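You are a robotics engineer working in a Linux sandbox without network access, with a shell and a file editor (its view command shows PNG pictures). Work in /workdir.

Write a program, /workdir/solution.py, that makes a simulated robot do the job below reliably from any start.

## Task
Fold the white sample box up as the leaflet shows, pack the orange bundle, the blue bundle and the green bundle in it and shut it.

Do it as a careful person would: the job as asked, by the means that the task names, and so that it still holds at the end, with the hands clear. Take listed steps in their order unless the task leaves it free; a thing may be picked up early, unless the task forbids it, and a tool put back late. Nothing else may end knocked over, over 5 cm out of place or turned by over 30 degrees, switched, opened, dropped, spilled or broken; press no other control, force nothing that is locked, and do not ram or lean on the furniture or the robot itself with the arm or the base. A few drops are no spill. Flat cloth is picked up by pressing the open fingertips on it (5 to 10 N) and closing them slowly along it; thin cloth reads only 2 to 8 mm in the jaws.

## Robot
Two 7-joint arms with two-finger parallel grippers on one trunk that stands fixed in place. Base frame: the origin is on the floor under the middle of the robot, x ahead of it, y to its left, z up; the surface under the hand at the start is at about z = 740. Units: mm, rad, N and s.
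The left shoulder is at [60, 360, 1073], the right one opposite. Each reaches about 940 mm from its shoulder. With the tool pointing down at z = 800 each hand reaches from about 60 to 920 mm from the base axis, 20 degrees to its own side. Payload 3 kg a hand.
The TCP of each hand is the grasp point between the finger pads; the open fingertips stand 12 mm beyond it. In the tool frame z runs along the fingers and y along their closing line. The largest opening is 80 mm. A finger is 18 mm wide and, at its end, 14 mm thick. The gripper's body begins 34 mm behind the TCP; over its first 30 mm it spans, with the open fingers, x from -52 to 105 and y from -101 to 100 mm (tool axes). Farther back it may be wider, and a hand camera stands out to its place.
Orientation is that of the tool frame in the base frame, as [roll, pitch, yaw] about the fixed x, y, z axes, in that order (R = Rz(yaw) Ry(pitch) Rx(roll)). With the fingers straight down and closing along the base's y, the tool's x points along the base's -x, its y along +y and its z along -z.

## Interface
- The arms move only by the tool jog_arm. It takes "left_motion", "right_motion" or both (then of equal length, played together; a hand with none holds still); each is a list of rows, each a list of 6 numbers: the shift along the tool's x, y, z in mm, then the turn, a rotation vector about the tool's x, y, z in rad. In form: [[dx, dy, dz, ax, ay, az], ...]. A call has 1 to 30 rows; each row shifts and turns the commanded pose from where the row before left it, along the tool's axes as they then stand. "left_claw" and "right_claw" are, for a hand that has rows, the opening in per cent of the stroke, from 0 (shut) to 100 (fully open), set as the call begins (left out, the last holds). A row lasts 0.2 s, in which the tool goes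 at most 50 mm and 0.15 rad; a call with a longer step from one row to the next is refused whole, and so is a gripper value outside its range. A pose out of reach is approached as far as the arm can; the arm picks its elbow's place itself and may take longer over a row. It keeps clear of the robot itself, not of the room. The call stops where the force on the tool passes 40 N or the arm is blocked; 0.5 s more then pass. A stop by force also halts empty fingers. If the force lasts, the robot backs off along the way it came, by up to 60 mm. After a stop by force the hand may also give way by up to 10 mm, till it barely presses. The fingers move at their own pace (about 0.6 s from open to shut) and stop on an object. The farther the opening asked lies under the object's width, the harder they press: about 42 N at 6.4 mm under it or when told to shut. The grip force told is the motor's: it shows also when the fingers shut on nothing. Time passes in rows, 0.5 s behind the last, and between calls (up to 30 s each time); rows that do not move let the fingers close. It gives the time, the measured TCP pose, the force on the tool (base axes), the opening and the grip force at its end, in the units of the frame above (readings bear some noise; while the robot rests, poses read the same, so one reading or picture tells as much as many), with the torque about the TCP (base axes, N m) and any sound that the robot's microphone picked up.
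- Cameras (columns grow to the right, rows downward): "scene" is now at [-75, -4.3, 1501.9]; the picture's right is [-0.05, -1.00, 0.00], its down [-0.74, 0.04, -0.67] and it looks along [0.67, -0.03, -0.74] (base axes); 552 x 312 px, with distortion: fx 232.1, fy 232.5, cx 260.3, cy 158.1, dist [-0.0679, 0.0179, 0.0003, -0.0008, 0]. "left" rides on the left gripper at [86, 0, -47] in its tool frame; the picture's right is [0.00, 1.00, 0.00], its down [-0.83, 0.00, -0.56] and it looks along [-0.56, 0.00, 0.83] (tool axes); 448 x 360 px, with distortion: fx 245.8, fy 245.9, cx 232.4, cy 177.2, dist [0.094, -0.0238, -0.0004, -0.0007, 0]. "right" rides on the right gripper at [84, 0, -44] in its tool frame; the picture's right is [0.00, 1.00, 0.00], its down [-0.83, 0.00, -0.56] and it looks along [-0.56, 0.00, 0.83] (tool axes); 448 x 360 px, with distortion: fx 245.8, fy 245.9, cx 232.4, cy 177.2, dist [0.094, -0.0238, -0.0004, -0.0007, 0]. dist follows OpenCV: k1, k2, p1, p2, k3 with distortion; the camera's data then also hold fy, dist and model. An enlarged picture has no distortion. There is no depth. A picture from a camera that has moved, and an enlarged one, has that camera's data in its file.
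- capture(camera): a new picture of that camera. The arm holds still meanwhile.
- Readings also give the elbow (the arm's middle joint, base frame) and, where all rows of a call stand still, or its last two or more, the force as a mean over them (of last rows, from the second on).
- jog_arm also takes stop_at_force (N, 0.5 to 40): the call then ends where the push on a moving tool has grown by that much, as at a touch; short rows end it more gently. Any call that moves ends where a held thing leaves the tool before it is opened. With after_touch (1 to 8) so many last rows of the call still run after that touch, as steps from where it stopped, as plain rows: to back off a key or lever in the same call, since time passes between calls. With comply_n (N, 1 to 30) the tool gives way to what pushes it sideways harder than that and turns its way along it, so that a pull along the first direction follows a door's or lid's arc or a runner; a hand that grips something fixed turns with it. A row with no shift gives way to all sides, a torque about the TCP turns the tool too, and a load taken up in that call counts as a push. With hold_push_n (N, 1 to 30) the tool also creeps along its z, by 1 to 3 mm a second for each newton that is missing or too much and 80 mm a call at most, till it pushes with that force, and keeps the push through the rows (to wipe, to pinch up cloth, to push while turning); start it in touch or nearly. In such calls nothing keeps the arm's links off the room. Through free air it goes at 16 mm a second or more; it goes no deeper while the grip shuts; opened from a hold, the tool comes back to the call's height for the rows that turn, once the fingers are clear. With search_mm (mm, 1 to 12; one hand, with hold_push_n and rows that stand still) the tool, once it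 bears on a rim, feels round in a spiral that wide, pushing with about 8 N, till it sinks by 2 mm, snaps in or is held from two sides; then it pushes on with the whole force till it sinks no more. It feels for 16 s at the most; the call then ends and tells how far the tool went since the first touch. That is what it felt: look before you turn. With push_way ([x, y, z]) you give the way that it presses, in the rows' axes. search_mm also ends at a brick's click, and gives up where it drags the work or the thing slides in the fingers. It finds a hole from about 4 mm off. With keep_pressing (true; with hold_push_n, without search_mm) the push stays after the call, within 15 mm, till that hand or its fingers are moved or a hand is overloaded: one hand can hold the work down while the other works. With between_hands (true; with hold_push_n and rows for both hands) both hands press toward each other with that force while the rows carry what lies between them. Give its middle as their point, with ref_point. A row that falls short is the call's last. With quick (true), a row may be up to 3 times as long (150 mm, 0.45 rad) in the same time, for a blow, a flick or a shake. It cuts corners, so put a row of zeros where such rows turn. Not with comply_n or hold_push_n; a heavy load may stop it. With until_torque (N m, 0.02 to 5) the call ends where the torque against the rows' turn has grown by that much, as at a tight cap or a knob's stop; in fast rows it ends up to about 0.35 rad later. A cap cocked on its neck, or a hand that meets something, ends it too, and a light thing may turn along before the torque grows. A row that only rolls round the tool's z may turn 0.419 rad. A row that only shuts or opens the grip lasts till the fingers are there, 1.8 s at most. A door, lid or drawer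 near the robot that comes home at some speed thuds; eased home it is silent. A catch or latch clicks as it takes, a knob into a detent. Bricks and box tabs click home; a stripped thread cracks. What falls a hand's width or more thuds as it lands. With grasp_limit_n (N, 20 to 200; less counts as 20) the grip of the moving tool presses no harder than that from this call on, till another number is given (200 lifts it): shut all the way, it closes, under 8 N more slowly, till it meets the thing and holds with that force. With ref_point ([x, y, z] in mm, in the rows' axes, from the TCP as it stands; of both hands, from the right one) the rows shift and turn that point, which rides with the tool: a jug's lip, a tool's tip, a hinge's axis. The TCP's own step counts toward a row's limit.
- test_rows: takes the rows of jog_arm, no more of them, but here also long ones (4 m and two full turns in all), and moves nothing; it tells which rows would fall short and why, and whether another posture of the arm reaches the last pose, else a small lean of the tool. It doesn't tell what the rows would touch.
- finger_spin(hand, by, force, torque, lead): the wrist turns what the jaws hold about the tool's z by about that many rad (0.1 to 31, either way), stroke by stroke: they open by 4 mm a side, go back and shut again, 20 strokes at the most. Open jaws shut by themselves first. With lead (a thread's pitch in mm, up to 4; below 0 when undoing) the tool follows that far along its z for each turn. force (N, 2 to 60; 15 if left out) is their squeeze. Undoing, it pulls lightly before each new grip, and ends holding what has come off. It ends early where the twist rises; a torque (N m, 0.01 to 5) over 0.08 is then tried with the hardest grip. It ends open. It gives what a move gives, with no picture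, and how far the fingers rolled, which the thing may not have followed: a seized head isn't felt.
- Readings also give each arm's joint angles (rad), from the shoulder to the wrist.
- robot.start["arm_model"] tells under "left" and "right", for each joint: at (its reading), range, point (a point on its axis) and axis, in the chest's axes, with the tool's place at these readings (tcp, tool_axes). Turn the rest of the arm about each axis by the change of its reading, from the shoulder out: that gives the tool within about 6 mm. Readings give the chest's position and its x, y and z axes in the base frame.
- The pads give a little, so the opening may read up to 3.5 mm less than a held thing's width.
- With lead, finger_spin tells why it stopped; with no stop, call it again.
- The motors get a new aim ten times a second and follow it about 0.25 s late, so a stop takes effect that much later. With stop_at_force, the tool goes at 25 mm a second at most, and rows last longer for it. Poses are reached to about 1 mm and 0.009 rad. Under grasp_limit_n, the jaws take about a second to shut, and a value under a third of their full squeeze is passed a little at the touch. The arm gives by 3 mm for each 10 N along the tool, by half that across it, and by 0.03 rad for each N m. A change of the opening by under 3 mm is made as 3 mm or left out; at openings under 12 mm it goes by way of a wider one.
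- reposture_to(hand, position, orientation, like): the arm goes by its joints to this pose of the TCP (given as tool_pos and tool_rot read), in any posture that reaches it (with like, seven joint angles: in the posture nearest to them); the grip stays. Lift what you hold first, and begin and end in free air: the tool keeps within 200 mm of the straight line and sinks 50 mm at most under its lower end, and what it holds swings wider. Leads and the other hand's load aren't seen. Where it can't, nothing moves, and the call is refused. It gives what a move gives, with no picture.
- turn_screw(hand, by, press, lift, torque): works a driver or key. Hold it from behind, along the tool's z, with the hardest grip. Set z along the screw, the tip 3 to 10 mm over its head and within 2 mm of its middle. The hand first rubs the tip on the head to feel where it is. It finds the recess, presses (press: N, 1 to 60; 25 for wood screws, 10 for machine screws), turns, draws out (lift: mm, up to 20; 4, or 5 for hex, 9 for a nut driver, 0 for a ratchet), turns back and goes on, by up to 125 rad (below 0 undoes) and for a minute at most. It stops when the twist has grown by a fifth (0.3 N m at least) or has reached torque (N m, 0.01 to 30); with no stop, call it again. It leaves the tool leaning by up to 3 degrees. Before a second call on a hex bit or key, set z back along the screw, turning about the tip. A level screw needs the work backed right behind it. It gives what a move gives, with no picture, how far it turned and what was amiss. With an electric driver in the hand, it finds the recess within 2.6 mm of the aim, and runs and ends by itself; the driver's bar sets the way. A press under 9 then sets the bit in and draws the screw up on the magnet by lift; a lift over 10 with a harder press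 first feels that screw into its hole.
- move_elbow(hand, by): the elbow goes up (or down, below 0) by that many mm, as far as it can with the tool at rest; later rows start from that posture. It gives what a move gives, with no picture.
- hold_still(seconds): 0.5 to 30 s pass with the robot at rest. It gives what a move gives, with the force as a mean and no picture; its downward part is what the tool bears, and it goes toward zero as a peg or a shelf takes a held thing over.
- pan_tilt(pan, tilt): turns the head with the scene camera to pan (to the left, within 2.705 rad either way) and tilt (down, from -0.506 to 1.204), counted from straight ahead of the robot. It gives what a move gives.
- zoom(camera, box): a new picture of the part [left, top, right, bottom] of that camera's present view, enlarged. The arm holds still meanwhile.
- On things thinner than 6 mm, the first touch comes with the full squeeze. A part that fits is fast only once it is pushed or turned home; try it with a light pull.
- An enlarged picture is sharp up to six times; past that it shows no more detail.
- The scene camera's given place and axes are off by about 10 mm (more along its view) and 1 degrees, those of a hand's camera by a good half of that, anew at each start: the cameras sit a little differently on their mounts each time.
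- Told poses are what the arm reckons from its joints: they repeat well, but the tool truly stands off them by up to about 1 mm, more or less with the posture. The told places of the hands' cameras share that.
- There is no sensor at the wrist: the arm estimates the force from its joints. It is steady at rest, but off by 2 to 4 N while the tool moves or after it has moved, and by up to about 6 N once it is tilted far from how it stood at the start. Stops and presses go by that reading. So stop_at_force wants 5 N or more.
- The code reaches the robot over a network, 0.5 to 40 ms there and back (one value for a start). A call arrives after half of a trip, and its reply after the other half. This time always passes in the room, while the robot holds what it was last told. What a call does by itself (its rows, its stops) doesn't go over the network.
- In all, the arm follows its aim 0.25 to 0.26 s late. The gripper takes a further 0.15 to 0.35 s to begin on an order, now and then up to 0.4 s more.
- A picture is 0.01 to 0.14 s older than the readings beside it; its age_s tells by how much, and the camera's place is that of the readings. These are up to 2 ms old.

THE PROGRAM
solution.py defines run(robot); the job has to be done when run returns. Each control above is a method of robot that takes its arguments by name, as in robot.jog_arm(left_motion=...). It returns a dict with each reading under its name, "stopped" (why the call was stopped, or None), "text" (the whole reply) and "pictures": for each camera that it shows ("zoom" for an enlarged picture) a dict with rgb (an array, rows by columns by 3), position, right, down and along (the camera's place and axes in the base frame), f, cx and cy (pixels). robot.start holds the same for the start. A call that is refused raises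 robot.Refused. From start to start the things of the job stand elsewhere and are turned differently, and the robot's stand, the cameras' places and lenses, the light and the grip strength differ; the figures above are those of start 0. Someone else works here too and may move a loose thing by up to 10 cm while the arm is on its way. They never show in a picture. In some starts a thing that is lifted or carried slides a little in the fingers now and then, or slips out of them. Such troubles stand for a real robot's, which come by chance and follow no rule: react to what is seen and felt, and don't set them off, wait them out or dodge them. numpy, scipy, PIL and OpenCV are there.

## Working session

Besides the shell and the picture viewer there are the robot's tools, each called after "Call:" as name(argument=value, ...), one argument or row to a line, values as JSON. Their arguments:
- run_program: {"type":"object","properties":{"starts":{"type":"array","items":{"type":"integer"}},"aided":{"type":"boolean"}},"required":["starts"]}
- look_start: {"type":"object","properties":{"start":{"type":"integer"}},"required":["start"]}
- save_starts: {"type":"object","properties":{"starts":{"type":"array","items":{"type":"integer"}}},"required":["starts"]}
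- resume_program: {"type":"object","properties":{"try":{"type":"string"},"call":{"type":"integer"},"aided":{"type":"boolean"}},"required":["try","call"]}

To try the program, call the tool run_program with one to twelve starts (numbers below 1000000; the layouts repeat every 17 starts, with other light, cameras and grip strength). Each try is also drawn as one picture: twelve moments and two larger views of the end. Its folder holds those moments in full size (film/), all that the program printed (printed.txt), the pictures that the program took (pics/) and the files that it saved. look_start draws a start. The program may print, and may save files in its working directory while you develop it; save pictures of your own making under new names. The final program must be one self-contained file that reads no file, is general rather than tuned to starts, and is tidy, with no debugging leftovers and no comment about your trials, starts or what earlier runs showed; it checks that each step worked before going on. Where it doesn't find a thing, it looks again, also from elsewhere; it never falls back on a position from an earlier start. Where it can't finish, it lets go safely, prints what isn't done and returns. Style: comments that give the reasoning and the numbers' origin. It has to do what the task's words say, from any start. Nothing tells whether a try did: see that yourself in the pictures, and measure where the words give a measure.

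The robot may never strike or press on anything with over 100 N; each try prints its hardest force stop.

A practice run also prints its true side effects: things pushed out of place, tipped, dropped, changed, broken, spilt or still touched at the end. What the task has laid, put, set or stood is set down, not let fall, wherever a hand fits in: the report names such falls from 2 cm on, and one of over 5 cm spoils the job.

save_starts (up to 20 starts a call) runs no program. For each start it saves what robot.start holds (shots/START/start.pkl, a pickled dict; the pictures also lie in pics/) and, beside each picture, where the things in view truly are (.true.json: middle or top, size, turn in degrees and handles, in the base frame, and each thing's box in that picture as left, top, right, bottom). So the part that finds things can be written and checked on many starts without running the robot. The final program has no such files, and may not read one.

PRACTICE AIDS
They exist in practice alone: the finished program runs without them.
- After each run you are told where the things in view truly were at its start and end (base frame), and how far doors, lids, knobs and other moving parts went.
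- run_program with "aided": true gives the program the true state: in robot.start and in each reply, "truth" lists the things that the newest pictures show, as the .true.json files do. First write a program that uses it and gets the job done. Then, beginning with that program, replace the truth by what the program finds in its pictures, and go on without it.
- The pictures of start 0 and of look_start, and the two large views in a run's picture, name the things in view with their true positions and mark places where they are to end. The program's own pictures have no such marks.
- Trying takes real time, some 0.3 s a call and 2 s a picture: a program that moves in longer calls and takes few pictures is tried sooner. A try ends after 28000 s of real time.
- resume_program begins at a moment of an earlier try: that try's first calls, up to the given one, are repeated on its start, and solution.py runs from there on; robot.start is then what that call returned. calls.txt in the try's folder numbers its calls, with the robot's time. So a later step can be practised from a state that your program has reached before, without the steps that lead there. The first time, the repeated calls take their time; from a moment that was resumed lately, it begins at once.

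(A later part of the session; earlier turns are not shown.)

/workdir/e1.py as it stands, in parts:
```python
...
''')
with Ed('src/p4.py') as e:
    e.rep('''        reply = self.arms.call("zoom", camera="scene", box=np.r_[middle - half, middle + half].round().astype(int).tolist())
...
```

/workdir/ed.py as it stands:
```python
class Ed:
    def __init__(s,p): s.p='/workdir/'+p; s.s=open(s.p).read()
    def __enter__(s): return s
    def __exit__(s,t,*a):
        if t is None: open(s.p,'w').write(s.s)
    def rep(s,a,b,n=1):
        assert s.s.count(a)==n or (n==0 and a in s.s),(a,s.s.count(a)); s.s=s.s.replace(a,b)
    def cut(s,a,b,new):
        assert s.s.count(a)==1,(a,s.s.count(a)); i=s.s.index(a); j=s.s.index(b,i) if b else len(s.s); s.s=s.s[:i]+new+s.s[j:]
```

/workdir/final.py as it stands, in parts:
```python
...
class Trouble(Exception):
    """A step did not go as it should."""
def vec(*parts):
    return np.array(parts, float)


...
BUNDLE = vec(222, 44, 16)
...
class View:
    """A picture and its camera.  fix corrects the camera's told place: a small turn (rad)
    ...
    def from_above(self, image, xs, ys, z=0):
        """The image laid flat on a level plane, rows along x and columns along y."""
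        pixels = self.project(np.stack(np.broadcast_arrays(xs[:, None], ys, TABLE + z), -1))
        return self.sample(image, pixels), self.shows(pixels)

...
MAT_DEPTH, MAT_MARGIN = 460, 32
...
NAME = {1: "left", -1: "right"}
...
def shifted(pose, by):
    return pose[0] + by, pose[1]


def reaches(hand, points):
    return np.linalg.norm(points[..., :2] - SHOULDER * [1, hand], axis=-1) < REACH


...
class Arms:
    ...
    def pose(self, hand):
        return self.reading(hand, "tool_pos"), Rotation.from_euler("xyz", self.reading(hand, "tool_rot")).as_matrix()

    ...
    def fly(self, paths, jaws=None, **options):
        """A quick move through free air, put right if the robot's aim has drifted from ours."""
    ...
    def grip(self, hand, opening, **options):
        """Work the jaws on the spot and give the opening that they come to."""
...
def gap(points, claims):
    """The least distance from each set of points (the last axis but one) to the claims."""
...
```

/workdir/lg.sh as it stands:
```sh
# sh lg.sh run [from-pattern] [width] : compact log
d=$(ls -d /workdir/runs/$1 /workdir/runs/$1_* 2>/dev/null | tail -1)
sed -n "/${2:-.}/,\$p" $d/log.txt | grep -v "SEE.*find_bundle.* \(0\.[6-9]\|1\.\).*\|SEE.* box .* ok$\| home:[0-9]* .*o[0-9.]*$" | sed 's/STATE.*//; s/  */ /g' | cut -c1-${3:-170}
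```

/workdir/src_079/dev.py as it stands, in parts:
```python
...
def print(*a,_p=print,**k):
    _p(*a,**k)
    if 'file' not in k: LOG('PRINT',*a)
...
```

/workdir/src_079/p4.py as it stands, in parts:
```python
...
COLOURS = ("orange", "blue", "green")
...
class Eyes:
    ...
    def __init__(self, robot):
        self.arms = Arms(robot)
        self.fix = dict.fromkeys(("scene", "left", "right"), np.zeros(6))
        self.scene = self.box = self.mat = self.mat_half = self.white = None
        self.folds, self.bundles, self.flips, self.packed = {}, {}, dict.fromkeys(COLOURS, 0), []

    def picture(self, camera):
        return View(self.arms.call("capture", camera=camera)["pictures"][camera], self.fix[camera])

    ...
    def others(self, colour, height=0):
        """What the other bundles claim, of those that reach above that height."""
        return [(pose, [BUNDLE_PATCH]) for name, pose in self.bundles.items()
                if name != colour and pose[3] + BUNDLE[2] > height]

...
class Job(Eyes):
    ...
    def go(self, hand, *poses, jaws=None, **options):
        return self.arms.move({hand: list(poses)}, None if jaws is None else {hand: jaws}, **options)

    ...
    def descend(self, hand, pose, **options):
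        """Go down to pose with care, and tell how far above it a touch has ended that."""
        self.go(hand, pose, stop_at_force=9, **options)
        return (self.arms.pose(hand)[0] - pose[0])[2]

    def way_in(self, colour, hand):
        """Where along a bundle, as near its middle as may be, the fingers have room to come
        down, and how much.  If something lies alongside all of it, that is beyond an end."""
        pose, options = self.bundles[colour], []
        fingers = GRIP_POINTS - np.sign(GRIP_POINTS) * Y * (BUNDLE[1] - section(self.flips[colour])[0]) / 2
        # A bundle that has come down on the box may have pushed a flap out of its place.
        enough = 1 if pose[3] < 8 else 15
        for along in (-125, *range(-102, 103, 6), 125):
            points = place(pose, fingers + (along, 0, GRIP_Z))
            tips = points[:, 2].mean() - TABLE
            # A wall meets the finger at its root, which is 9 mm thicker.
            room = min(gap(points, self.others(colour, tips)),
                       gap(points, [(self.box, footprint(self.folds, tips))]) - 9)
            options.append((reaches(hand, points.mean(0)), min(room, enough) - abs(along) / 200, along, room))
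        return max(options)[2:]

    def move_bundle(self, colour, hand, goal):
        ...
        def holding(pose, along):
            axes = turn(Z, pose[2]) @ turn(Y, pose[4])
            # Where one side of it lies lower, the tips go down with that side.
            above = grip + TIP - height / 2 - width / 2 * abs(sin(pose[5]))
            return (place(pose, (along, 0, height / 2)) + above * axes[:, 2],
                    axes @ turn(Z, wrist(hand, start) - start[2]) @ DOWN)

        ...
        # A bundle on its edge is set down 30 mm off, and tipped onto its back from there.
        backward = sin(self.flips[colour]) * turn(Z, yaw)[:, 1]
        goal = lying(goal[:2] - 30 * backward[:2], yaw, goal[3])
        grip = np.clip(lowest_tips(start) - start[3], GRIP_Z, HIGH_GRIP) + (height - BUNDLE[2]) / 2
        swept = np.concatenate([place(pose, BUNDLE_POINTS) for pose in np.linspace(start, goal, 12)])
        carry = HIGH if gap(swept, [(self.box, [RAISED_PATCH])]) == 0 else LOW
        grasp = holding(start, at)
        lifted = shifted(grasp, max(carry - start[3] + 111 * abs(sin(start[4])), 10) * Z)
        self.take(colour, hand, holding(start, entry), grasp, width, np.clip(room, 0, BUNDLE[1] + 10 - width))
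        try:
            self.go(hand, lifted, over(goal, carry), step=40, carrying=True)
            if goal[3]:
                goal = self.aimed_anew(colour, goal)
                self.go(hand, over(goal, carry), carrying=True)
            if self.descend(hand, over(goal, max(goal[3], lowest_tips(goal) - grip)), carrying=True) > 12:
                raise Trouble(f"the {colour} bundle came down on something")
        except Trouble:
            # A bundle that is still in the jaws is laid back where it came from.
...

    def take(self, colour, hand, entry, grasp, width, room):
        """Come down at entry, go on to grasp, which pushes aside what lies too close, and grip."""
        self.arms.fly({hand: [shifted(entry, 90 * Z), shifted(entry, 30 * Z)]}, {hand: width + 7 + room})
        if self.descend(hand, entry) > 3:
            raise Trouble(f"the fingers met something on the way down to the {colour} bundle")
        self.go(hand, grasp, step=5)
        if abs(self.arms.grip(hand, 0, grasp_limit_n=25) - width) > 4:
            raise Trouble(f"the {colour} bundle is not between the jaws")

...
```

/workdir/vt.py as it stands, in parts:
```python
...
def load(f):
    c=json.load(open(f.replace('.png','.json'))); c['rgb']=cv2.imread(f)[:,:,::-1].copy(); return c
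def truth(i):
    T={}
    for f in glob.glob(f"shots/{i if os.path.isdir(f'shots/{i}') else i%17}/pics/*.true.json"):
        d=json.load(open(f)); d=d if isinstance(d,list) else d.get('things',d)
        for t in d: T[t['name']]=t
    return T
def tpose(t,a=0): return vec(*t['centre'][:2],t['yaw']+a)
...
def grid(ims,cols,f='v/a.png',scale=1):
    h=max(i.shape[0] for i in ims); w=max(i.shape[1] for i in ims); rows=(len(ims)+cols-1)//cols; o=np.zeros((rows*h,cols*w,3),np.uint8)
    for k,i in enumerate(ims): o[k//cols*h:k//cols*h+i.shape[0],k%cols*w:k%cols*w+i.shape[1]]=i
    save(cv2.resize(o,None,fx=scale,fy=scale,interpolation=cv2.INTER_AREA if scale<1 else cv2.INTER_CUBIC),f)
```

```bash
cd /workdir && cat > t15.py <<'E'
from vt import *
for s in range(17):
    T=truth(s)
    st=[t for n,t in T.items() if 'staple' in n]; nut=[t for n,t in T.items() if 'thumb' in n]
    ys=st[0]['centre'][1] if st else np.nan; yn=nut[0]['centre'][1] if nut else np.nan
    print(s,'staple y %.0f nut y %.0f'%(ys,yn),*['%s (%.0f,%.0f,%.0f) d%.0f'%(c[:2],*tpose(T[c+' bundle']),min(abs(T[c+' bundle']['centre'][1]-ys),abs(T[c+' bundle']['centre'][1]-yn))) for c in ('orange','blue','green') if c+' bundle' in T])
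ims=[]
for f in ('020_right','022_right','025_right','027_right','007_left','010_left'):
    v=View(load(f'runs/079_start1013/pics/{f}.png'))
    xs=np.arange(950,430,-1.0); ys=np.arange(560,-420,-1.0)
    im,sh=v.from_above(v.rgb,xs,ys,0); im=np.ascontiguousarray((im*sh[...,None]).astype(np.uint8))
    for y in range(-400,560,50): cv2.line(im,(560-y,0),(560-y,12),(255,0,0),1); cv2.putText(im,str(y),(560-y-14,24),0,0.35,(255,255,0))
    ims.append(im)
grid(ims,2,scale=0.8)
E
python3 t15.py
```

```text
0 staple y -405 nut y 358 or (721,168,3) d190 bl (612,-315,14) d90 gr (671,251,5) d107
1 staple y -455 nut y 308 or (574,111,1) d197 bl (593,-362,-171) d93 gr (601,189,3) d119
2 staple y -455 nut y 308 or (646,133,-4) d175 bl (666,-374,-5) d81 gr (581,208,0) d100
3 staple y -455 nut y nan or (646,127,2) d582 bl (599,-349,-161) d106 gr (756,216,0) d671
4 staple y -405 nut y 358 or (602,170,177) d188 bl (670,-310,167) d95 gr (691,268,175) d90
5 staple y nan nut y 258 or (711,88,-170) dnan bl (679,-400,2) dnan gr (680,182,0) dnan
6 staple y -405 nut y 358 or (696,187,-5) d171 bl (650,-309,6) d96 gr (617,281,-10) d77
7 staple y -455 nut y 308 or (649,108,-4) d200 bl (706,-346,-6) d109 gr (559,197,-5) d111
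8 staple y -405 nut y 358 or (668,172,-4) d186 bl (583,-313,-5) d92 gr (594,245,-3) d113
9 staple y -355 nut y nan or (609,222,6) d577 bl (688,-257,8) d98 gr (676,309,-3) d664
10 staple y -305 nut y nan or (690,269,0) d574 bl (639,-231,1) d74 gr (686,350,8) d655
11 staple y -455 nut y 308 or (681,113,3) d195 bl (565,-353,10) d102 gr (667,214,-2) d94
12 staple y -305 nut y 458 or (677,274,-2) d184 bl (630,-202,-171) d103 gr (700,357,-1) d101
13 staple y -305 nut y nan or (793,286,-1) d591 bl (622,-199,7) d106 gr (679,354,0) d659
14 staple y nan nut y 308 or (545,133,0) dnan bl (591,-361,179) dnan gr (574,207,4) dnan
15 staple y -455 nut y nan or (624,118,5) d573 bl (582,-363,-2) d92 gr (611,210,-1) d665
16 staple y -355 nut y nan or (708,248,4) d603 bl (695,-241,177) d114 gr (599,324,-4) d679
```

View /workdir/v/a.png

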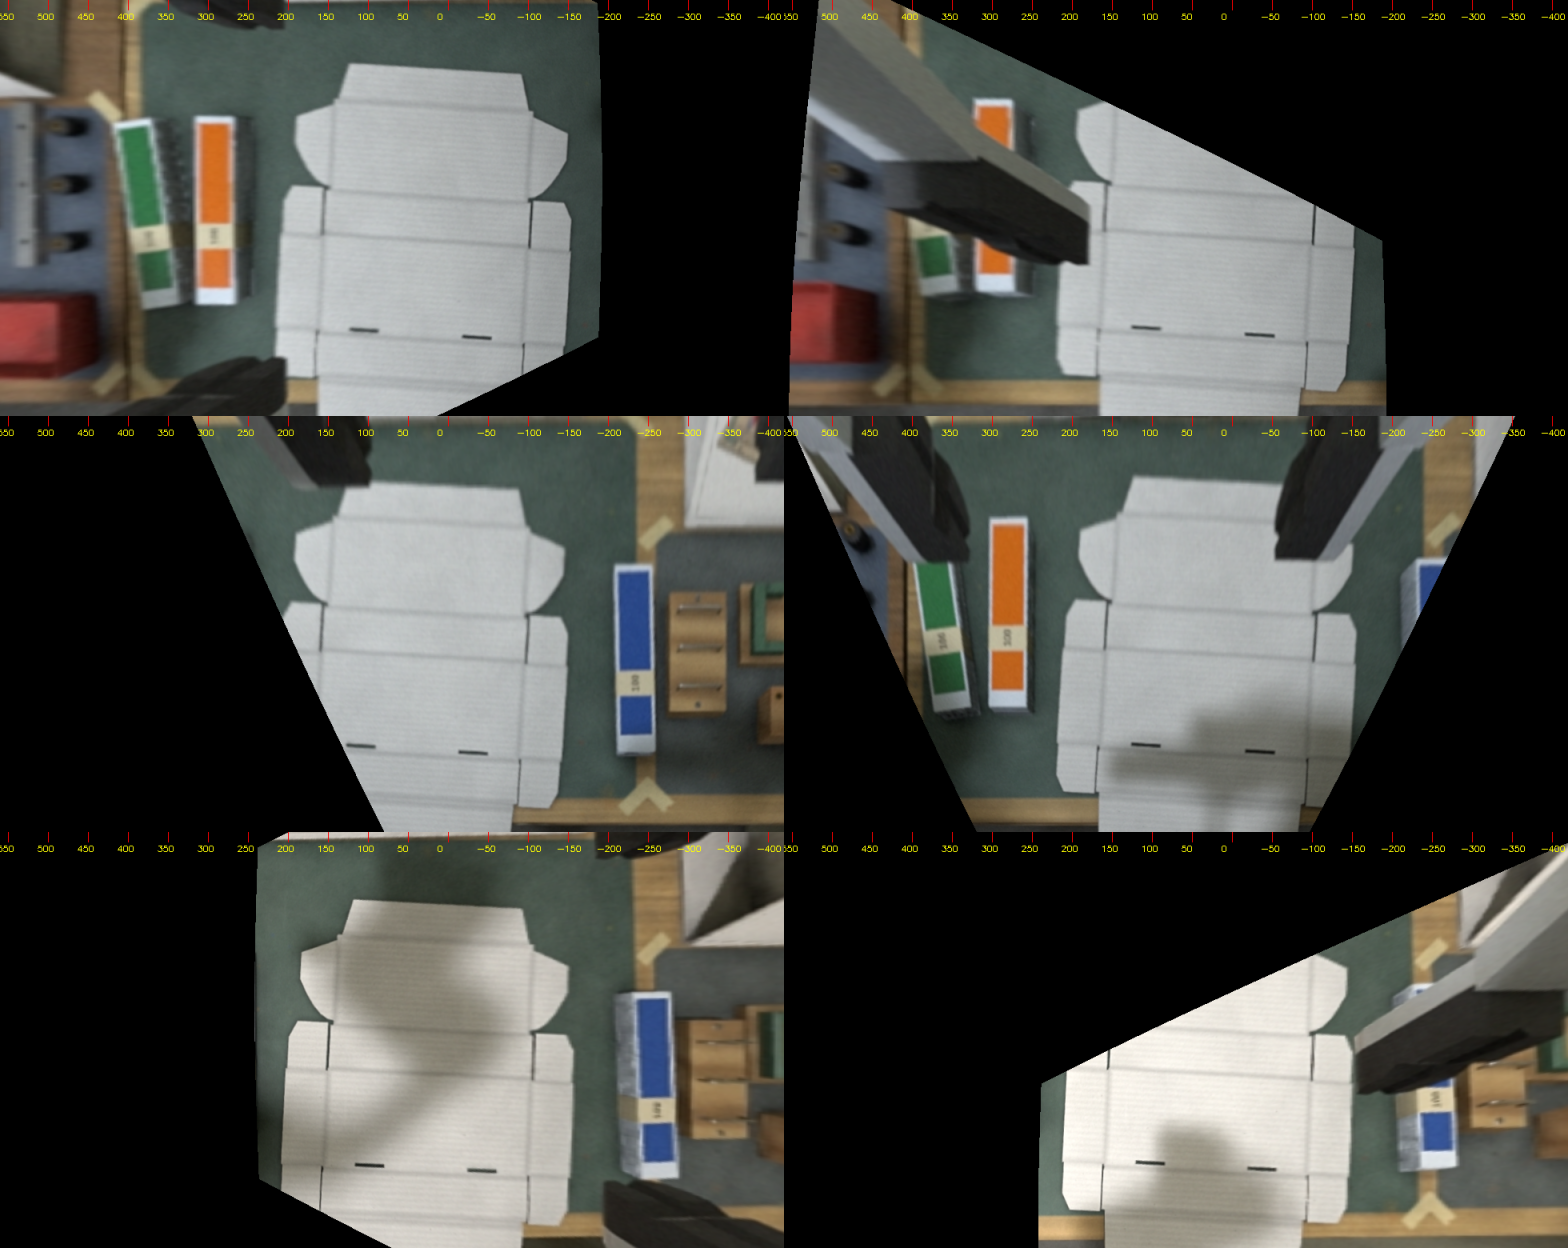

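```bash
cd /workdir && python3 - <<'E'
from ed import Ed
with Ed('src/p4.py') as e:
    e.rep('''        self.folds, self.bundles, self.flips, self.packed = {}, {}, dict.fromkeys(COLOURS, 0), []
''','''        self.folds, self.bundles, self.flips, self.packed = {}, {}, dict.fromkeys(COLOURS, 0), []
        # A bundle's pose and a place along it, for each time that the fingers met something there.
        self.snags = []
''')
    e.rep('''        enough = 1 if pose[3] < 8 else 15
''','''        enough = 1 if pose[3] < 8 else 15
        neighbours = [(0, MAT_DEPTH, *sorted(side * vec(self.mat_half + MAT_MARGIN, 1000))) for side in NAME]
        # What was felt beside the bundle may be long, so the next try is far from it.
        felt = [along for then, along in self.snags if np.linalg.norm((then - pose)[:2]) < 4]
''')
    e.rep('''            room = min(gap(points, self.others(colour, tips)),
''','''            room = min(gap(points, [*self.others(colour, tips), (self.mat, neighbours)]),
''')
    e.rep('''            options.append((reaches(hand, points.mean(0)), min(room, enough) - abs(along) / 200, along, room))
        return max(options)[2:]
''','''            options.append((reaches(hand, points.mean(0)), all(abs(along - other) > 90 for other in felt),
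                            min(room, enough) - abs(along) / 200, along, room))
        return max(options)[-2:]
''')
E
grep -n "MAT_MARGIN" src/*.py; sed -n 195,262p runs/079_start1016/calls.txt | awk '{printf "%s %s %s | ", $1,$2,$4}'; echo; sh lg.sh 068_start1001 "STAGE fold_front" 60 | head -45
```

```text
src/p2.py:451:MAT_DEPTH, MAT_MARGIN = 460, 32
src/p4.py:344:        neighbours = [(0, MAT_DEPTH, *sorted(side * vec(self.mat_half + MAT_MARGIN, 1000))) for side in NAME]
src/p4.py:436:        table_edge = self.mat[0] - MAT_MARGIN
195 328.4 jog_arm | 196 330.5 jog_arm | 197 332.4 jog_arm | 198 333.9 jog_arm | 199 336.5 jog_arm | 200 338.0 jog_arm | 201 339.3 jog_arm | 202 340.4 jog_arm | 203 341.9 jog_arm | 204 343.2 jog_arm | 205 344.4 jog_arm | 206 347.4 jog_arm | 207 347.4 zoom | 208 348.9 jog_arm | 209 348.9 zoom | 210 349.3 zoom | 211 349.8 zoom | 212 350.3 zoom | 213 350.4 zoom | 214 354.3 jog_arm | 215 356.4 jog_arm | 216 357.7 jog_arm | 217 357.7 zoom | 218 358.9 jog_arm | 219 364.7 jog_arm | 220 367.4 jog_arm | 221 369.3 jog_arm | 222 370.2 jog_arm | 223 372.5 jog_arm | 224 373.8 jog_arm | 225 378.1 jog_arm | 226 380.3 jog_arm | 227 381.8 jog_arm | 228 383.8 jog_arm | 229 385.1 jog_arm | 230 386.4 jog_arm | 231 388.4 jog_arm | 232 389.9 jog_arm | 233 391.9 jog_arm | 234 393.4 jog_arm | 235 395.0 jog_arm | 236 396.5 jog_arm | 237 398.0 jog_arm | 238 399.5 jog_arm | 239 401.6 jog_arm | 240 402.7 jog_arm | 241 404.8 jog_arm | 242 406.1 jog_arm | 243 408.4 jog_arm | 244 408.5 zoom | 245 409.2 jog_arm | 246 409.2 zoom | 247 409.6 zoom | 248 410.1 zoom | 249 410.6 zoom | 250 410.7 zoom | 251 414.1 jog_arm | 252 416.2 jog_arm | 253 417.5 jog_arm | 254 417.5 zoom | 255 419.7 jog_arm | 256 421.8 jog_arm | 257 422.7 jog_arm | 258 423.4 jog_arm | 259 424.9 jog_arm |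 260 427.0 jog_arm | 261 428.3 jog_arm | 262 431.3 jog_arm | 
STAGE fold_front call 197 
#204 t332 roll_front:1336 l F[0 0 0] d[ 0.2 -1.2 0. ] o0.0 r
#205 t334 hold_down:980 r F[-2 -2 9] d[ 2.3 -0.1 3.1] o79.7
#206 t335 hold_down:982 r F[-6 -5 24] d[ 2.3 -0.1 3. ] o79.7
#208 t336 roll_front:1339 l F[ 1 -1 1] d[-0.6 -0.7 0.6] o0.0
#209 t342 roll_front:1341 l F[-1 -1 -2] d[-0.3 -0.1 0.8] o0.
#210 t345 roll_front:1342 l F[ 2 -1 0] d[-0.5 -0.6 0.6] o0.0
#211 t347 roll_front:1343 l F[ 2 -1 0] d[-0. -0.9 1.2] o40.0
#212 t348 roll_front:1346 r F[-1 -1 0] d[ -0.4 -0.9 -10.1] o
#213 t350 hold_down:980 r F[-3 -4 9] d[ 0.1 -0.1 3.1] o79.4
#214 t351 hold_down:982 r F[-6 -6 20] d[0.2 0. 3. ] o79.4
#215 t356 roll_front:1349 l F[-6 2 5] d[-2.7 -0.2 1.3] o39.8
#216 t357 roll_front:1351 l F[-4 2 6] d[-1.4 -0.3 3.5] o39.8
#217 t358 roll_front:1351 l F[-4 2 9] d[-1.3 -0.5 4.1] o40.1
#218 t359 roll_front:1351 l F[-3 1 14] d[-1.5 -0.5 6.2] o40.
#219 t359 roll_front:1351 l F[ 0 -3 11] d[-0.6 -0.5 5.4] o40
#220 t361 roll_front:1352 l F[ 3 -1 8] d[ 1.6 -1. 4. ] o34.8
#221 t363 roll_front:1353 l F[4 0 5] d[2. 0.1 3. ] o30.2 LF=
#222 t364 roll_front:1354 l F[4 2 6] d[2.2 0.1 3. ] o30.1 LF
#223 t366 roll_front:1359 l F[-1 1 12] d[1.6 0.1 5. ] o23.6 
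#224 t368 roll_front:1359 l F[ 1 -1 10] d[1.5 0.1 4.5] o16.7
#225 t370 roll_front:1359 l F[3 2 8] d[ 3. -0.3 3.1] o10.4 b
#226 t372 roll_front:1359 l F[ 6 -1 2] d[ 3.4 -0.6 2.4] o9.4
#227 t373 roll_front:1359 l F[ 7 -2 1] d[ 2.5 -0.2 1.8] o9.1
#228 t375 roll_front:1365 l F[5 1 5] d[3.6 0.1 3.8] o10.1 bo
#229 t376 roll_front:1365 l F[4 1 9] d[ 4.3 -0.2 4.8] o12.4 
#230 t378 roll_front:1365 l F[6 1 9] d[ 4.2 -0.3 4.6] o15.2 
#231 t380 roll_front:1366 l F[0 1 1] d[ 4.2 -0.4 4.3] o36.4 
#232 t382 roll_front:1368 l F[0 1 0] d[-1.1 0.2 -4.2] o36.4
#233 t383 roll_front:1369 r F[ 1 -2 1] d[-1. -0.4 -8.3] o79.
#234 t387 home:686 l F[1 2 1] d[ 5.6 0.7 -6.4] o36.4 r F[ 1 
STAGE fold_lid_flaps call 236 
#243 t394 lift_flap:1218 l F[ 2 -1 1] d[-2.4 -1.8 0.6] o0.0 
#244 t395 lift_flap:1218 l F[ 1 -1 1] d[-0.5 0.9 -1.3] o0.0
#245 t397 hold_down:980 r F[-3 -3 12] d[0.3 0.1 3.2] o69.6
#246 t398 hold_down:982 r F[-10 -7 31] d[0.4 0.1 2.9] o69.6
#248 t400 lift_edge:998 l F[1 0 0] d[-1.4 0.8 -0.3] o0.0
#249 t402 lift_edge:1000 l F[0 2 6] d[-1. 0.6 2.7] o0.0
#250 t403 lift_edge:1002 l F[1 0 0] d[-0.8 0.5 0. ] o0.0
#251 t404 lift_edge:1004 l F[ 0 -1 0] d[ 0.9 1.2 -0.7] o0.0
#252 t406 lift_edge:1005 l F[-1 6 2] d[ 0.8 3.8 -1. ] o0.0 b
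#253 t408 lift_edge:1006 l F[-2 10 2] d[1.1 4.6 0. ] o0.0 LW
#254 t409 lift_edge:1010 l F[0 0 0] d[ 0.3 1. -0.3] o0.0 LW=
#255 t412 lift_edge:1011 l F[-1 6 3] d[1. 4.5 1. ] o0.0 LW=5
#256 t414 lift_flap:1226 l F[1 1 3] d[1. 0.7 1.2] o0.0 LW=16
```

```bash
cd /workdir && sed -n 150,206p runs/079_start1016/calls.txt | awk '{printf "%s %s %s | ", $1,$2,$4}'; echo; sed -n 196,240p runs/079_start1015/calls.txt | awk '{printf "%s %s %s | ", $1,$2,$4}'; echo; cat mk.sh rs.sh; sed -n 1,77p src/dev.py
```

```text
150 267.0 jog_arm | 151 267.1 zoom | 152 268.2 jog_arm | 153 270.1 jog_arm | 154 271.4 jog_arm | 155 273.4 jog_arm | 156 274.7 jog_arm | 157 278.3 jog_arm | 158 278.4 zoom | 159 279.9 jog_arm | 160 279.9 zoom | 161 280.4 zoom | 162 280.9 zoom | 163 281.5 zoom | 164 282.6 jog_arm | 165 282.6 zoom | 166 283.1 zoom | 167 283.5 zoom | 168 284.1 zoom | 169 287.4 jog_arm | 170 287.4 zoom | 171 288.6 jog_arm | 172 290.5 jog_arm | 173 291.8 jog_arm | 174 293.7 jog_arm | 175 295.1 jog_arm | 176 298.0 jog_arm | 177 298.0 zoom | 178 298.7 jog_arm | 179 298.7 zoom | 180 299.1 zoom | 181 299.6 zoom | 182 300.1 zoom | 183 300.3 zoom | 184 304.0 jog_arm | 185 306.1 jog_arm | 186 307.5 jog_arm | 187 307.5 zoom | 188 308.6 jog_arm | 189 314.3 jog_arm | 190 317.0 jog_arm | 191 318.9 jog_arm | 192 319.8 jog_arm | 193 322.1 jog_arm | 194 323.4 jog_arm | 195 328.4 jog_arm | 196 330.5 jog_arm | 197 332.4 jog_arm | 198 333.9 jog_arm | 199 336.5 jog_arm | 200 338.0 jog_arm | 201 339.3 jog_arm | 202 340.4 jog_arm | 203 341.9 jog_arm | 204 343.2 jog_arm | 205 344.4 jog_arm | 206 347.4 jog_arm | 
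196 333.3 jog_arm | 197 335.4 jog_arm | 198 336.9 jog_arm | 199 339.3 jog_arm | 200 341.4 jog_arm | 201 342.9 jog_arm | 202 344.9 jog_arm | 203 346.4 jog_arm | 204 348.0 jog_arm | 205 349.5 jog_arm | 206 351.0 jog_arm | 207 352.5 jog_arm | 208 354.1 jog_arm | 209 356.4 jog_arm | 210 357.5 jog_arm | 211 359.6 jog_arm | 212 360.9 jog_arm | 213 363.3 jog_arm | 214 364.0 jog_arm | 215 364.0 zoom | 216 364.8 jog_arm | 217 364.8 zoom | 218 365.2 zoom | 219 365.6 zoom | 220 366.1 zoom | 221 366.2 zoom | 222 369.7 jog_arm | 223 370.4 jog_arm | 224 372.6 jog_arm | 225 373.9 jog_arm | 226 373.9 zoom | 227 375.3 jog_arm | 228 377.4 jog_arm | 229 378.9 jog_arm | 230 379.6 jog_arm | 231 381.1 jog_arm | 232 383.3 jog_arm | 233 384.6 jog_arm | 234 387.5 jog_arm | 235 389.6 jog_arm | 236 398.1 hold_still | 237 401.5 jog_arm | 238 402.8 jog_arm | 239 405.8 jog_arm | 240 405.8 zoom | 
cd /workdir; cat src/p[1-4].py src/dev.py $1 > solution.py; python3 -m pyflakes solution.py 2>/dev/null | head; python3 -c "import ast;ast.parse(open('solution.py').read())"
# sh rs.sh run stage [more stages..] : build a resume program, print the call number
d=$(ls -d /workdir/runs/$1 /workdir/runs/$1_* 2>/dev/null | tail -1); shift
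l=$(grep "^STAGE $1 " $d/log.txt | tail -1); n=$(echo "$l" | cut -d' ' -f4)
cat > x.py <<F
def run(robot):
    j=resume(robot,${l#*STATE },$n)
    try:
        for n in "$*".split(): getattr(j,n)()
    except Trouble as t: print('STOPPED',t); j.arms.let_go()
F
sh mk.sh x.py; echo $d $n


# ---- development trace (not part of the final program)
import sys, pickle, traceback
np.set_printoptions(precision=1,suppress=True,linewidth=200)
_lf=open('log.txt','w')
def LOG(*a): print(*a,file=_lf,flush=True)
def print(*a,_p=print,**k):
    _p(*a,**k)
    if 'file' not in k: LOG('PRINT',*a)
_SH={'right front ear':'RF','right back ear':'RB','left front ear':'LF','left back ear':'LB','right side':'RS','left side':'LS','front wall':'FW','wall top':'WT','inner wall':'IW','back wall':'BW','lid':'LID','lid flap':'TK','right lid wing':'RW','left lid wing':'LW'}
_pk=open('states.pkl','wb'); _LIM=np.array([[-2.862,2.862],[-1.728,1.728],[-2.862,2.862],[0.105,3.037],[-2.862,2.862],[-0.576,3.124],[-3.648,2.077]])
_T={}; _N=[0]; _J=[None]; _BASE=0
def _where():
    st=[f for f in traceback.extract_stack()[:-2] if f.name not in('go','fly','move','call','grip','back_off','wait','attempt','run','<lambda>','action','done','_w','_call','<listcomp>','<module>') and 'solution' in f.filename]
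    return '%s:%d'%(st[-1].name,st[-1].lineno) if st else '?'
def _call(self,control,_o=Arms.call,**kw):
    r=_o(self,control,**kw); _N[0]+=1; ch=[]
    for t in r.get('truth') or []:
        n=t['name']
        if n=='white sample box': k,v='box',(*map(int,t['centre'][:2]),int(t['yaw']+90),t['tilt'])
        elif n[17:] in _SH and 'now' in t: k,v=_SH[n[17:]],round(t['now'],1)
        elif n.endswith('bundle') and 'goal' not in n: k,v=n[:2],(*map(int,t['centre']),int(t['yaw']),t['tilt'])
        else: continue
        if k not in _T or (abs(_T[k]-v)>.45 if not isinstance(v,tuple) else _T[k]!=v): _T[k]=v; ch.append('%s=%s'%(k,str(v).replace(' ','')))
    if control in('capture','zoom'):
        j=_J[0]; pic=dict(list(r['pictures'].values())[0] if control=='capture' else r['pictures']['zoom']); pic['rgb']=np.array(pic['rgb'],np.uint8)
        if j is not None and r.get('truth'): pickle.dump(dict(call=_N[0],pic=pic,T=dict(_T),where=[f.name for f in traceback.extract_stack() if 'solution' in f.filename],folds=dict(j.folds),box=j.box,fix=j.fix,white=j.white,bundles=dict(j.bundles),cam=kw['camera']),_pk); _pk.flush()
        if not ch: return r
    s=''
    for h in NAME:
        if NAME[h]+'_motion' in kw or np.abs(self.reading(h,'wrist_force')).max()>7: s+=' %s F%s d%s o%.1f'%(NAME[h][0],self.reading(h,'wrist_force').round().astype(int),self.lag(h),self.reading(h,'opening'))
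        q=self.reading(h,'joint angles'); m=np.minimum(q-_LIM[:,0],_LIM[:,1]-q)
        if NAME[h]+'_motion' in kw and m.min()<.15: s+=' LIM%d:%.2f'%(m.argmin()+1,m.min())
    LOG('#%d t%.0f %s%s'%(_N[0],self.reply['time_s'],_where(),s if control=='jog_arm' else ' '+control),*ch,*(['STOP',r['stopped'][:140]] if r.get('stopped') else []),*(['HEARD',r['heard']] if r.get('heard') else []),*['SHORT '+k[:5]+r[k] for k in r if 'out of reach' in k])
    return r
Arms.call=_call
def _trace(name,fmt):
    o=globals()[name]
    def _w(*a,**k):
        r=o(*a,**k); LOG('  SEE',_where(),name,fmt(r,a)); return r
    globals()[name]=_w
_trace('calibrate',lambda r,a:'%s %.2f'%(r[0],r[2]))
_trace('find_mat',lambda r,a:r)
_fb=find_bundle
def find_bundle(*a):
    r=_fb(*a)
    if sys._getframe(1).f_code.co_name!='find_bundle_astray': LOG('  SEE',_where(),'find_bundle %s %s %.2f'%(a[1],r[0][:3],r[1]))
    return r
_trace('find_bundle_astray',lambda r,a:'%s %s fit=%.2f flip %d'%(a[2],*r))
def _wi(self,*a,_o=Job.way_in):
    r=_o(self,*a); LOG('  way_in',a,r); return r
Job.way_in=_wi
_K={('ear',-1,-1):'RF',('ear',-1,1):'RB',('ear',1,-1):'LF',('ear',1,1):'LB',('side',-1):'RS',('side',1):'LS','front wall':'FW','back wall':'BW','lid':'LID','tuck':'TK',('wing',-1):'RW',('wing',1):'LW'}
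_trace('fit_folds',lambda r,a:'%s %.2f'%(' '.join('%s %s(%s)'%(_K[g[0]],float(r[0][g[0]]),_T.get(_K[g[0]])) for g,_ in a[3:]),r[1]))
def _rf(self,*a,_o=Eyes.refind_box):
    r=_o(self,*a); t=_T.get('box'); e=wrap(r[0]-vec(*t[:3])-[.5,.5*np.sign(t[1]),0]) if t else r[0]
    LOG('  SEE',sys._getframe(1).f_code.co_name,'box %s %.2f'%r,'err',e,'BAD' if t and np.abs(e).max()>2.2 else 'ok'); return r
Eyes.refind_box=_rf
_fx=fit_box
def fit_box(*a,**k):
    r=_fx(*a,**k)
    if sys._getframe(1).f_code.co_name=='raise_lid': LOG('  FLAT %.2f'%r[1],r[0]-a[2])
    return r
def _init(self,robot,_o=Eyes.__init__): _o(self,robot); _J[0]=self
Eyes.__init__=_init
def _mark(name):
    o=getattr(Job,name)
    def _w(self,*a,**k):
        LOG('STAGE',name,'call',_N[0],'STATE',repr({k:(v.round(2).tolist() if isinstance(v,np.ndarray) else {q:np.round(w,5).tolist() for q,w in v.items()} if isinstance(v,dict) else float(v) if isinstance(v,np.floating) else v) for k,v in vars(self).items() if k not in('arms','scene')}))
        return o(self,*a,**k)
    setattr(Job,name,_w)
for _n in('fold_sides','fold_ears','fold_front','fold_lid_flaps','pack','shut'): _mark(_n)
def resume(robot,state,call):
    j=Job(robot); _N[0]=call
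    for k,v in state.items(): setattr(j,k,np.array(v) if k in('box','mat','white') else {q:np.r_[w,0,0,0][:6] if k=='bundles' else np.array(w) if k not in('folds','flips') else w for q,w in v.items()} if isinstance(v,dict) else v)
    j.scene=j.picture('scene'); return j
```

```bash
cd /workdir && python3 - <<'E'
from ed import Ed
with Ed('src/p4.py') as e:
    e.rep('''        self.take(colour, hand, holding(start, entry), grasp, width, np.clip(room, 0, BUNDLE[1] + 10 - width))
''','''        opening = width + 7 + np.clip(room, 0, BUNDLE[1] + 10 - width)
        if not self.come_down(hand, holding(start, entry), opening):
            self.snags.append((start, entry))
            raise Trouble(f"the fingers met something on the way down to the {colour} bundle")
        self.take(colour, hand, grasp, width)
''')
    e.cut('''    def take(self, colour, hand, entry''','''        self.go(hand, grasp, step=5)''','''    def come_down(self, hand, pose, opening):
        """Bring the open jaws down to pose, and tell whether they have met nothing on the way."""
        self.arms.fly({hand: [shifted(pose, 90 * Z), shifted(pose, 30 * Z)]}, {hand: opening})
        return self.descend(hand, pose) < 3

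    def take(self, colour, hand, grasp, width):
        """Go on to grasp, which pushes aside what lies too close, and grip."""
''')
E
sh mk.sh
```

```text
(no output)
```

Call:
run_program(
  starts=[1013,1022],
  aided=true,
)

```text
start 1013: the program ran to its end; ended at 632 s after 404 calls; force stops 0; side effects: none; picture: runs/080_start1013/film.png
truly, at the start (base frame, mm): white sample box middle [591.0, 33.0, 741.0], turned -94.0 degrees; orange bundle middle [689.0, 269.0, 748.0], turned 0.0 degrees; white sample box inside top [592.0, 33.0, 743.0], turned -94.0 degrees; blue bundle middle [639.0, -231.0, 748.0], turned 1.0 degrees; green bundle middle [686.0, 350.0, 748.0], turned 8.0 degrees; black thumb nut middle [650.0, 458.0, 747.0], turned -90.0 degrees; white sample box left side middle [600.0, 186.0, 741.0], turned to 0.0 degrees (shut 90.0, open 0.0); white sample box right front ear middle [494.0, -114.0, 741.0], turned to -0.0 degrees (shut 90.0, open 0.0); white sample box left back ear middle [687.0, 181.0, 741.0], turned to 0.0 degrees (shut 90.0, open 0.0); black thumb nut middle [720.0, 458.0, 747.0], turned -90.0 degrees; white sample box right side middle [581.0, -120.0, 741.0], turned to 0.0 degrees (shut 90.0, open 0.0); white sample box left front ear middle [513.0, 191.0, 741.0], turned to -0.0 degrees (shut 90.0, open 0.0); black thumb nut middle [790.0, 458.0, 747.0], turned -90.0 degrees; wire staple middle [600.0, -305.0, 757.0], turned -90.0 degrees; white sample box left lid wing middle [773.0, 164.0, 741.0], turned to 0.0 degrees (shut 90.0, open 0.0); white sample box right back ear middle [669.0, -125.0, 741.0], turned to 0.0 degrees (shut 90.0, open 0.0)
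truly, at the end (base frame, mm): white sample box middle [528.0, 27.0, 741.0], turned -91.0 degrees; orange bundle middle [532.0, 27.0, 751.0], turned -90.0 degrees; white sample box inside top [530.0, 27.0, 743.0], turned -91.0 degrees; blue bundle middle [530.0, 27.0, 767.0], turned 89.0 degrees; notched rail middle [570.0, -505.0, 753.0], turned -90.0 degrees; wire staple middle [600.0, -305.0, 757.0], turned -90.0 degrees; scrap tray middle [540.0, 560.0, 752.0], turned -90.0 degrees; black thumb nut middle [650.0, 458.0, 747.0], turned -90.0 degrees; wire staple middle [645.0, -305.0, 757.0], turned -90.0 degrees; wire staple middle [690.0, -305.0, 757.0], turned -90.0 degrees; black thumb nut middle [720.0, 458.0, 747.0], turned -90.0 degrees; clamp bar middle [720.0, 515.0, 744.0], turned 0.0 degrees; white sample box left side middle [529.0, 153.0, 768.0], turned to 90.5 degrees (shut 90.0, open 0.0); white sample box left lid wing middle [533.0, 147.0, 776.0], turned to 95.9 degrees (shut 90.0, open 0.0); white sample box left front ear middle [471.0, 125.0, 768.0], turned to 89.6 degrees (shut 90.0, open 0.0); black thumb nut middle [790.0, 458.0, 747.0], turned -90.0 degrees
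truly, parts that move: white sample box left side turns from 90 (shut) to 0 (open) degrees: 0 at the start, 0 to 155.9 on the way, 90.5 at the end; white sample box right front ear turns from 90 (shut) to 0 (open) degrees: -0 at the start, -59.4 to 148.3 on the way, 89.6 at the end; white sample box left back ear turns from 90 (shut) to 0 (open) degrees: 0 at the start, -62.2 to 148.2 on the way, 89.5 at the end; white sample box right side turns from 90 (shut) to 0 (open) degrees: 0 at the start, 0 to 155 on the way, 90 at the end; white sample box left front ear turns from 90 (shut) to 0 (open) degrees: -0 at the start, -62.3 to 147.2 on the way, 89.6 at the end; white sample box left lid wing turns from 90 (shut) to 0 (open) degrees: 0 at the start, 0 to 162.9 on the way, 95.9 at the end; white sample box right back ear turns from 90 (shut) to 0 (open) degrees: 0 at the start, -59.4 to 148.1 on the way, 89.5 at the end; white sample box lid turns from 90 (shut) to 0 (open) degrees: -0 at the start, -0 to 91.8 on the way, 91.8 at the end
The box is folded, packed and shut.

start 1022: the program ran to its end; ended at 755 s after 464 calls; force stops 2, the hardest at 44 N; side effects: none; picture: runs/080_start1022/film.png
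truly, at the start (base frame, mm): white sample box middle [660.0, -161.0, 741.0], turned 92.0 degrees; orange bundle middle [646.0, 133.0, 748.0], turned -4.0 degrees; white sample box inside top [659.0, -161.0, 743.0], turned 92.0 degrees; blue bundle middle [666.0, -375.0, 748.0], turned -5.0 degrees; green bundle middle [581.0, 207.0, 748.0], turned 0.0 degrees; white sample box left back ear middle [577.0, -317.0, 741.0], turned to 0.0 degrees (shut 90.0, open 0.0); white sample box right side middle [656.0, -8.0, 741.0], turned to 0.0 degrees (shut 90.0, open 0.0); white sample box left lid wing middle [490.0, -308.0, 741.0], turned to 0.0 degrees (shut 90.0, open 0.0); white sample box right front ear middle [743.0, -6.0, 741.0], turned to -0.0 degrees (shut 90.0, open 0.0); wire staple middle [550.0, -455.0, 757.0], turned -90.0 degrees; white sample box right back ear middle [568.0, -11.0, 741.0], turned to 0.0 degrees (shut 90.0, open 0.0); white sample box left side middle [665.0, -314.0, 741.0], turned to 0.0 degrees (shut 90.0, open 0.0); wire staple middle [595.0, -455.0, 757.0], turned -90.0 degrees; wire staple middle [640.0, -455.0, 757.0], turned -90.0 degrees; white sample box back wall middle [572.0, -164.0, 741.0], turned to -0.0 degrees (shut 90.0, open 0.0); white sample box lid middle [489.0, -166.0, 741.0], turned to -0.0 degrees (shut 90.0, open 0.0)
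truly, at the end (base frame, mm): white sample box middle [502.0, -32.0, 741.0], turned -89.0 degrees; orange bundle middle [506.0, -34.0, 751.0], turned -89.0 degrees; white sample box inside top [503.0, -32.0, 743.0], turned -89.0 degrees; blue bundle middle [505.0, -35.0, 767.0], turned 91.0 degrees; green bundle middle [506.0, -35.0, 783.0], turned -89.0 degrees; wire staple middle [550.0, -455.0, 757.0], turned -90.0 degrees; scrap tray middle [490.0, 410.0, 752.0], turned -90.0 degrees; wire staple middle [595.0, -455.0, 757.0], turned -90.0 degrees; wire staple middle [640.0, -455.0, 757.0], turned -90.0 degrees; black thumb nut middle [600.0, 308.0, 747.0], turned -90.0 degrees; clamp bar middle [670.0, 365.0, 744.0], turned 0.0 degrees; long squeegee middle [663.0, 540.0, 768.0], turned -90.0 degrees; black thumb nut middle [670.0, 308.0, 747.0], turned -90.0 degrees; white sample box right lid wing middle [611.0, -150.0, 837.0], turned to 95.8 degrees (shut 90.0, open 0.0); notched rail middle [520.0, -655.0, 753.0], turned -90.0 degrees; white sample box right side middle [503.0, -158.0, 768.0], turned to 90.4 degrees (shut 90.0, open 0.0)
truly, parts that move: white sample box left back ear turns from 90 (shut) to 0 (open) degrees: 0 at the start, -58 to 148.4 on the way, 86.5 at the end; white sample box right side turns from 90 (shut) to 0 (open) degrees: 0 at the start, 0 to 153.4 on the way, 90.4 at the end; white sample box left lid wing turns from 90 (shut) to 0 (open) degrees: 0 at the start, 0 to 162.6 on the way, 96.3 at the end; white sample box right front ear turns from 90 (shut) to 0 (open) degrees: -0 at the start, -53.9 to 146.8 on the way, 89.6 at the end; white sample box right back ear turns from 90 (shut) to 0 (open) degrees: 0 at the start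, -53.8 to 148.5 on the way, 86.7 at the end; white sample box left side turns from 90 (shut) to 0 (open) degrees: 0 at the start, 0 to 154.6 on the way, 88.7 at the end; white sample box back wall turns from 90 (shut) to 0 (open) degrees: -0 at the start, -0.1 to 82.2 on the way, 37.9 at the end; white sample box lid turns from 90 (shut) to 0 (open) degrees: -0 at the start, -0 to 59.3 on the way, 30.3 at the end
While trying to shut the lid: stopped in row 3 (left hand): the force on the tool passed its limit at 41 N (the readings are from after the stop); the commanded pose is now the measured one
While trying to shut the lid: stopped in row 11 (right hand): the force on the tool passed its limit at 44 N (the readings are from after the stop); the commanded pose is now the measured one
While trying to shut the lid: the holding fingers did not come down on the card
Stopped: could not shut the lid. Not done: shut the lid.
```

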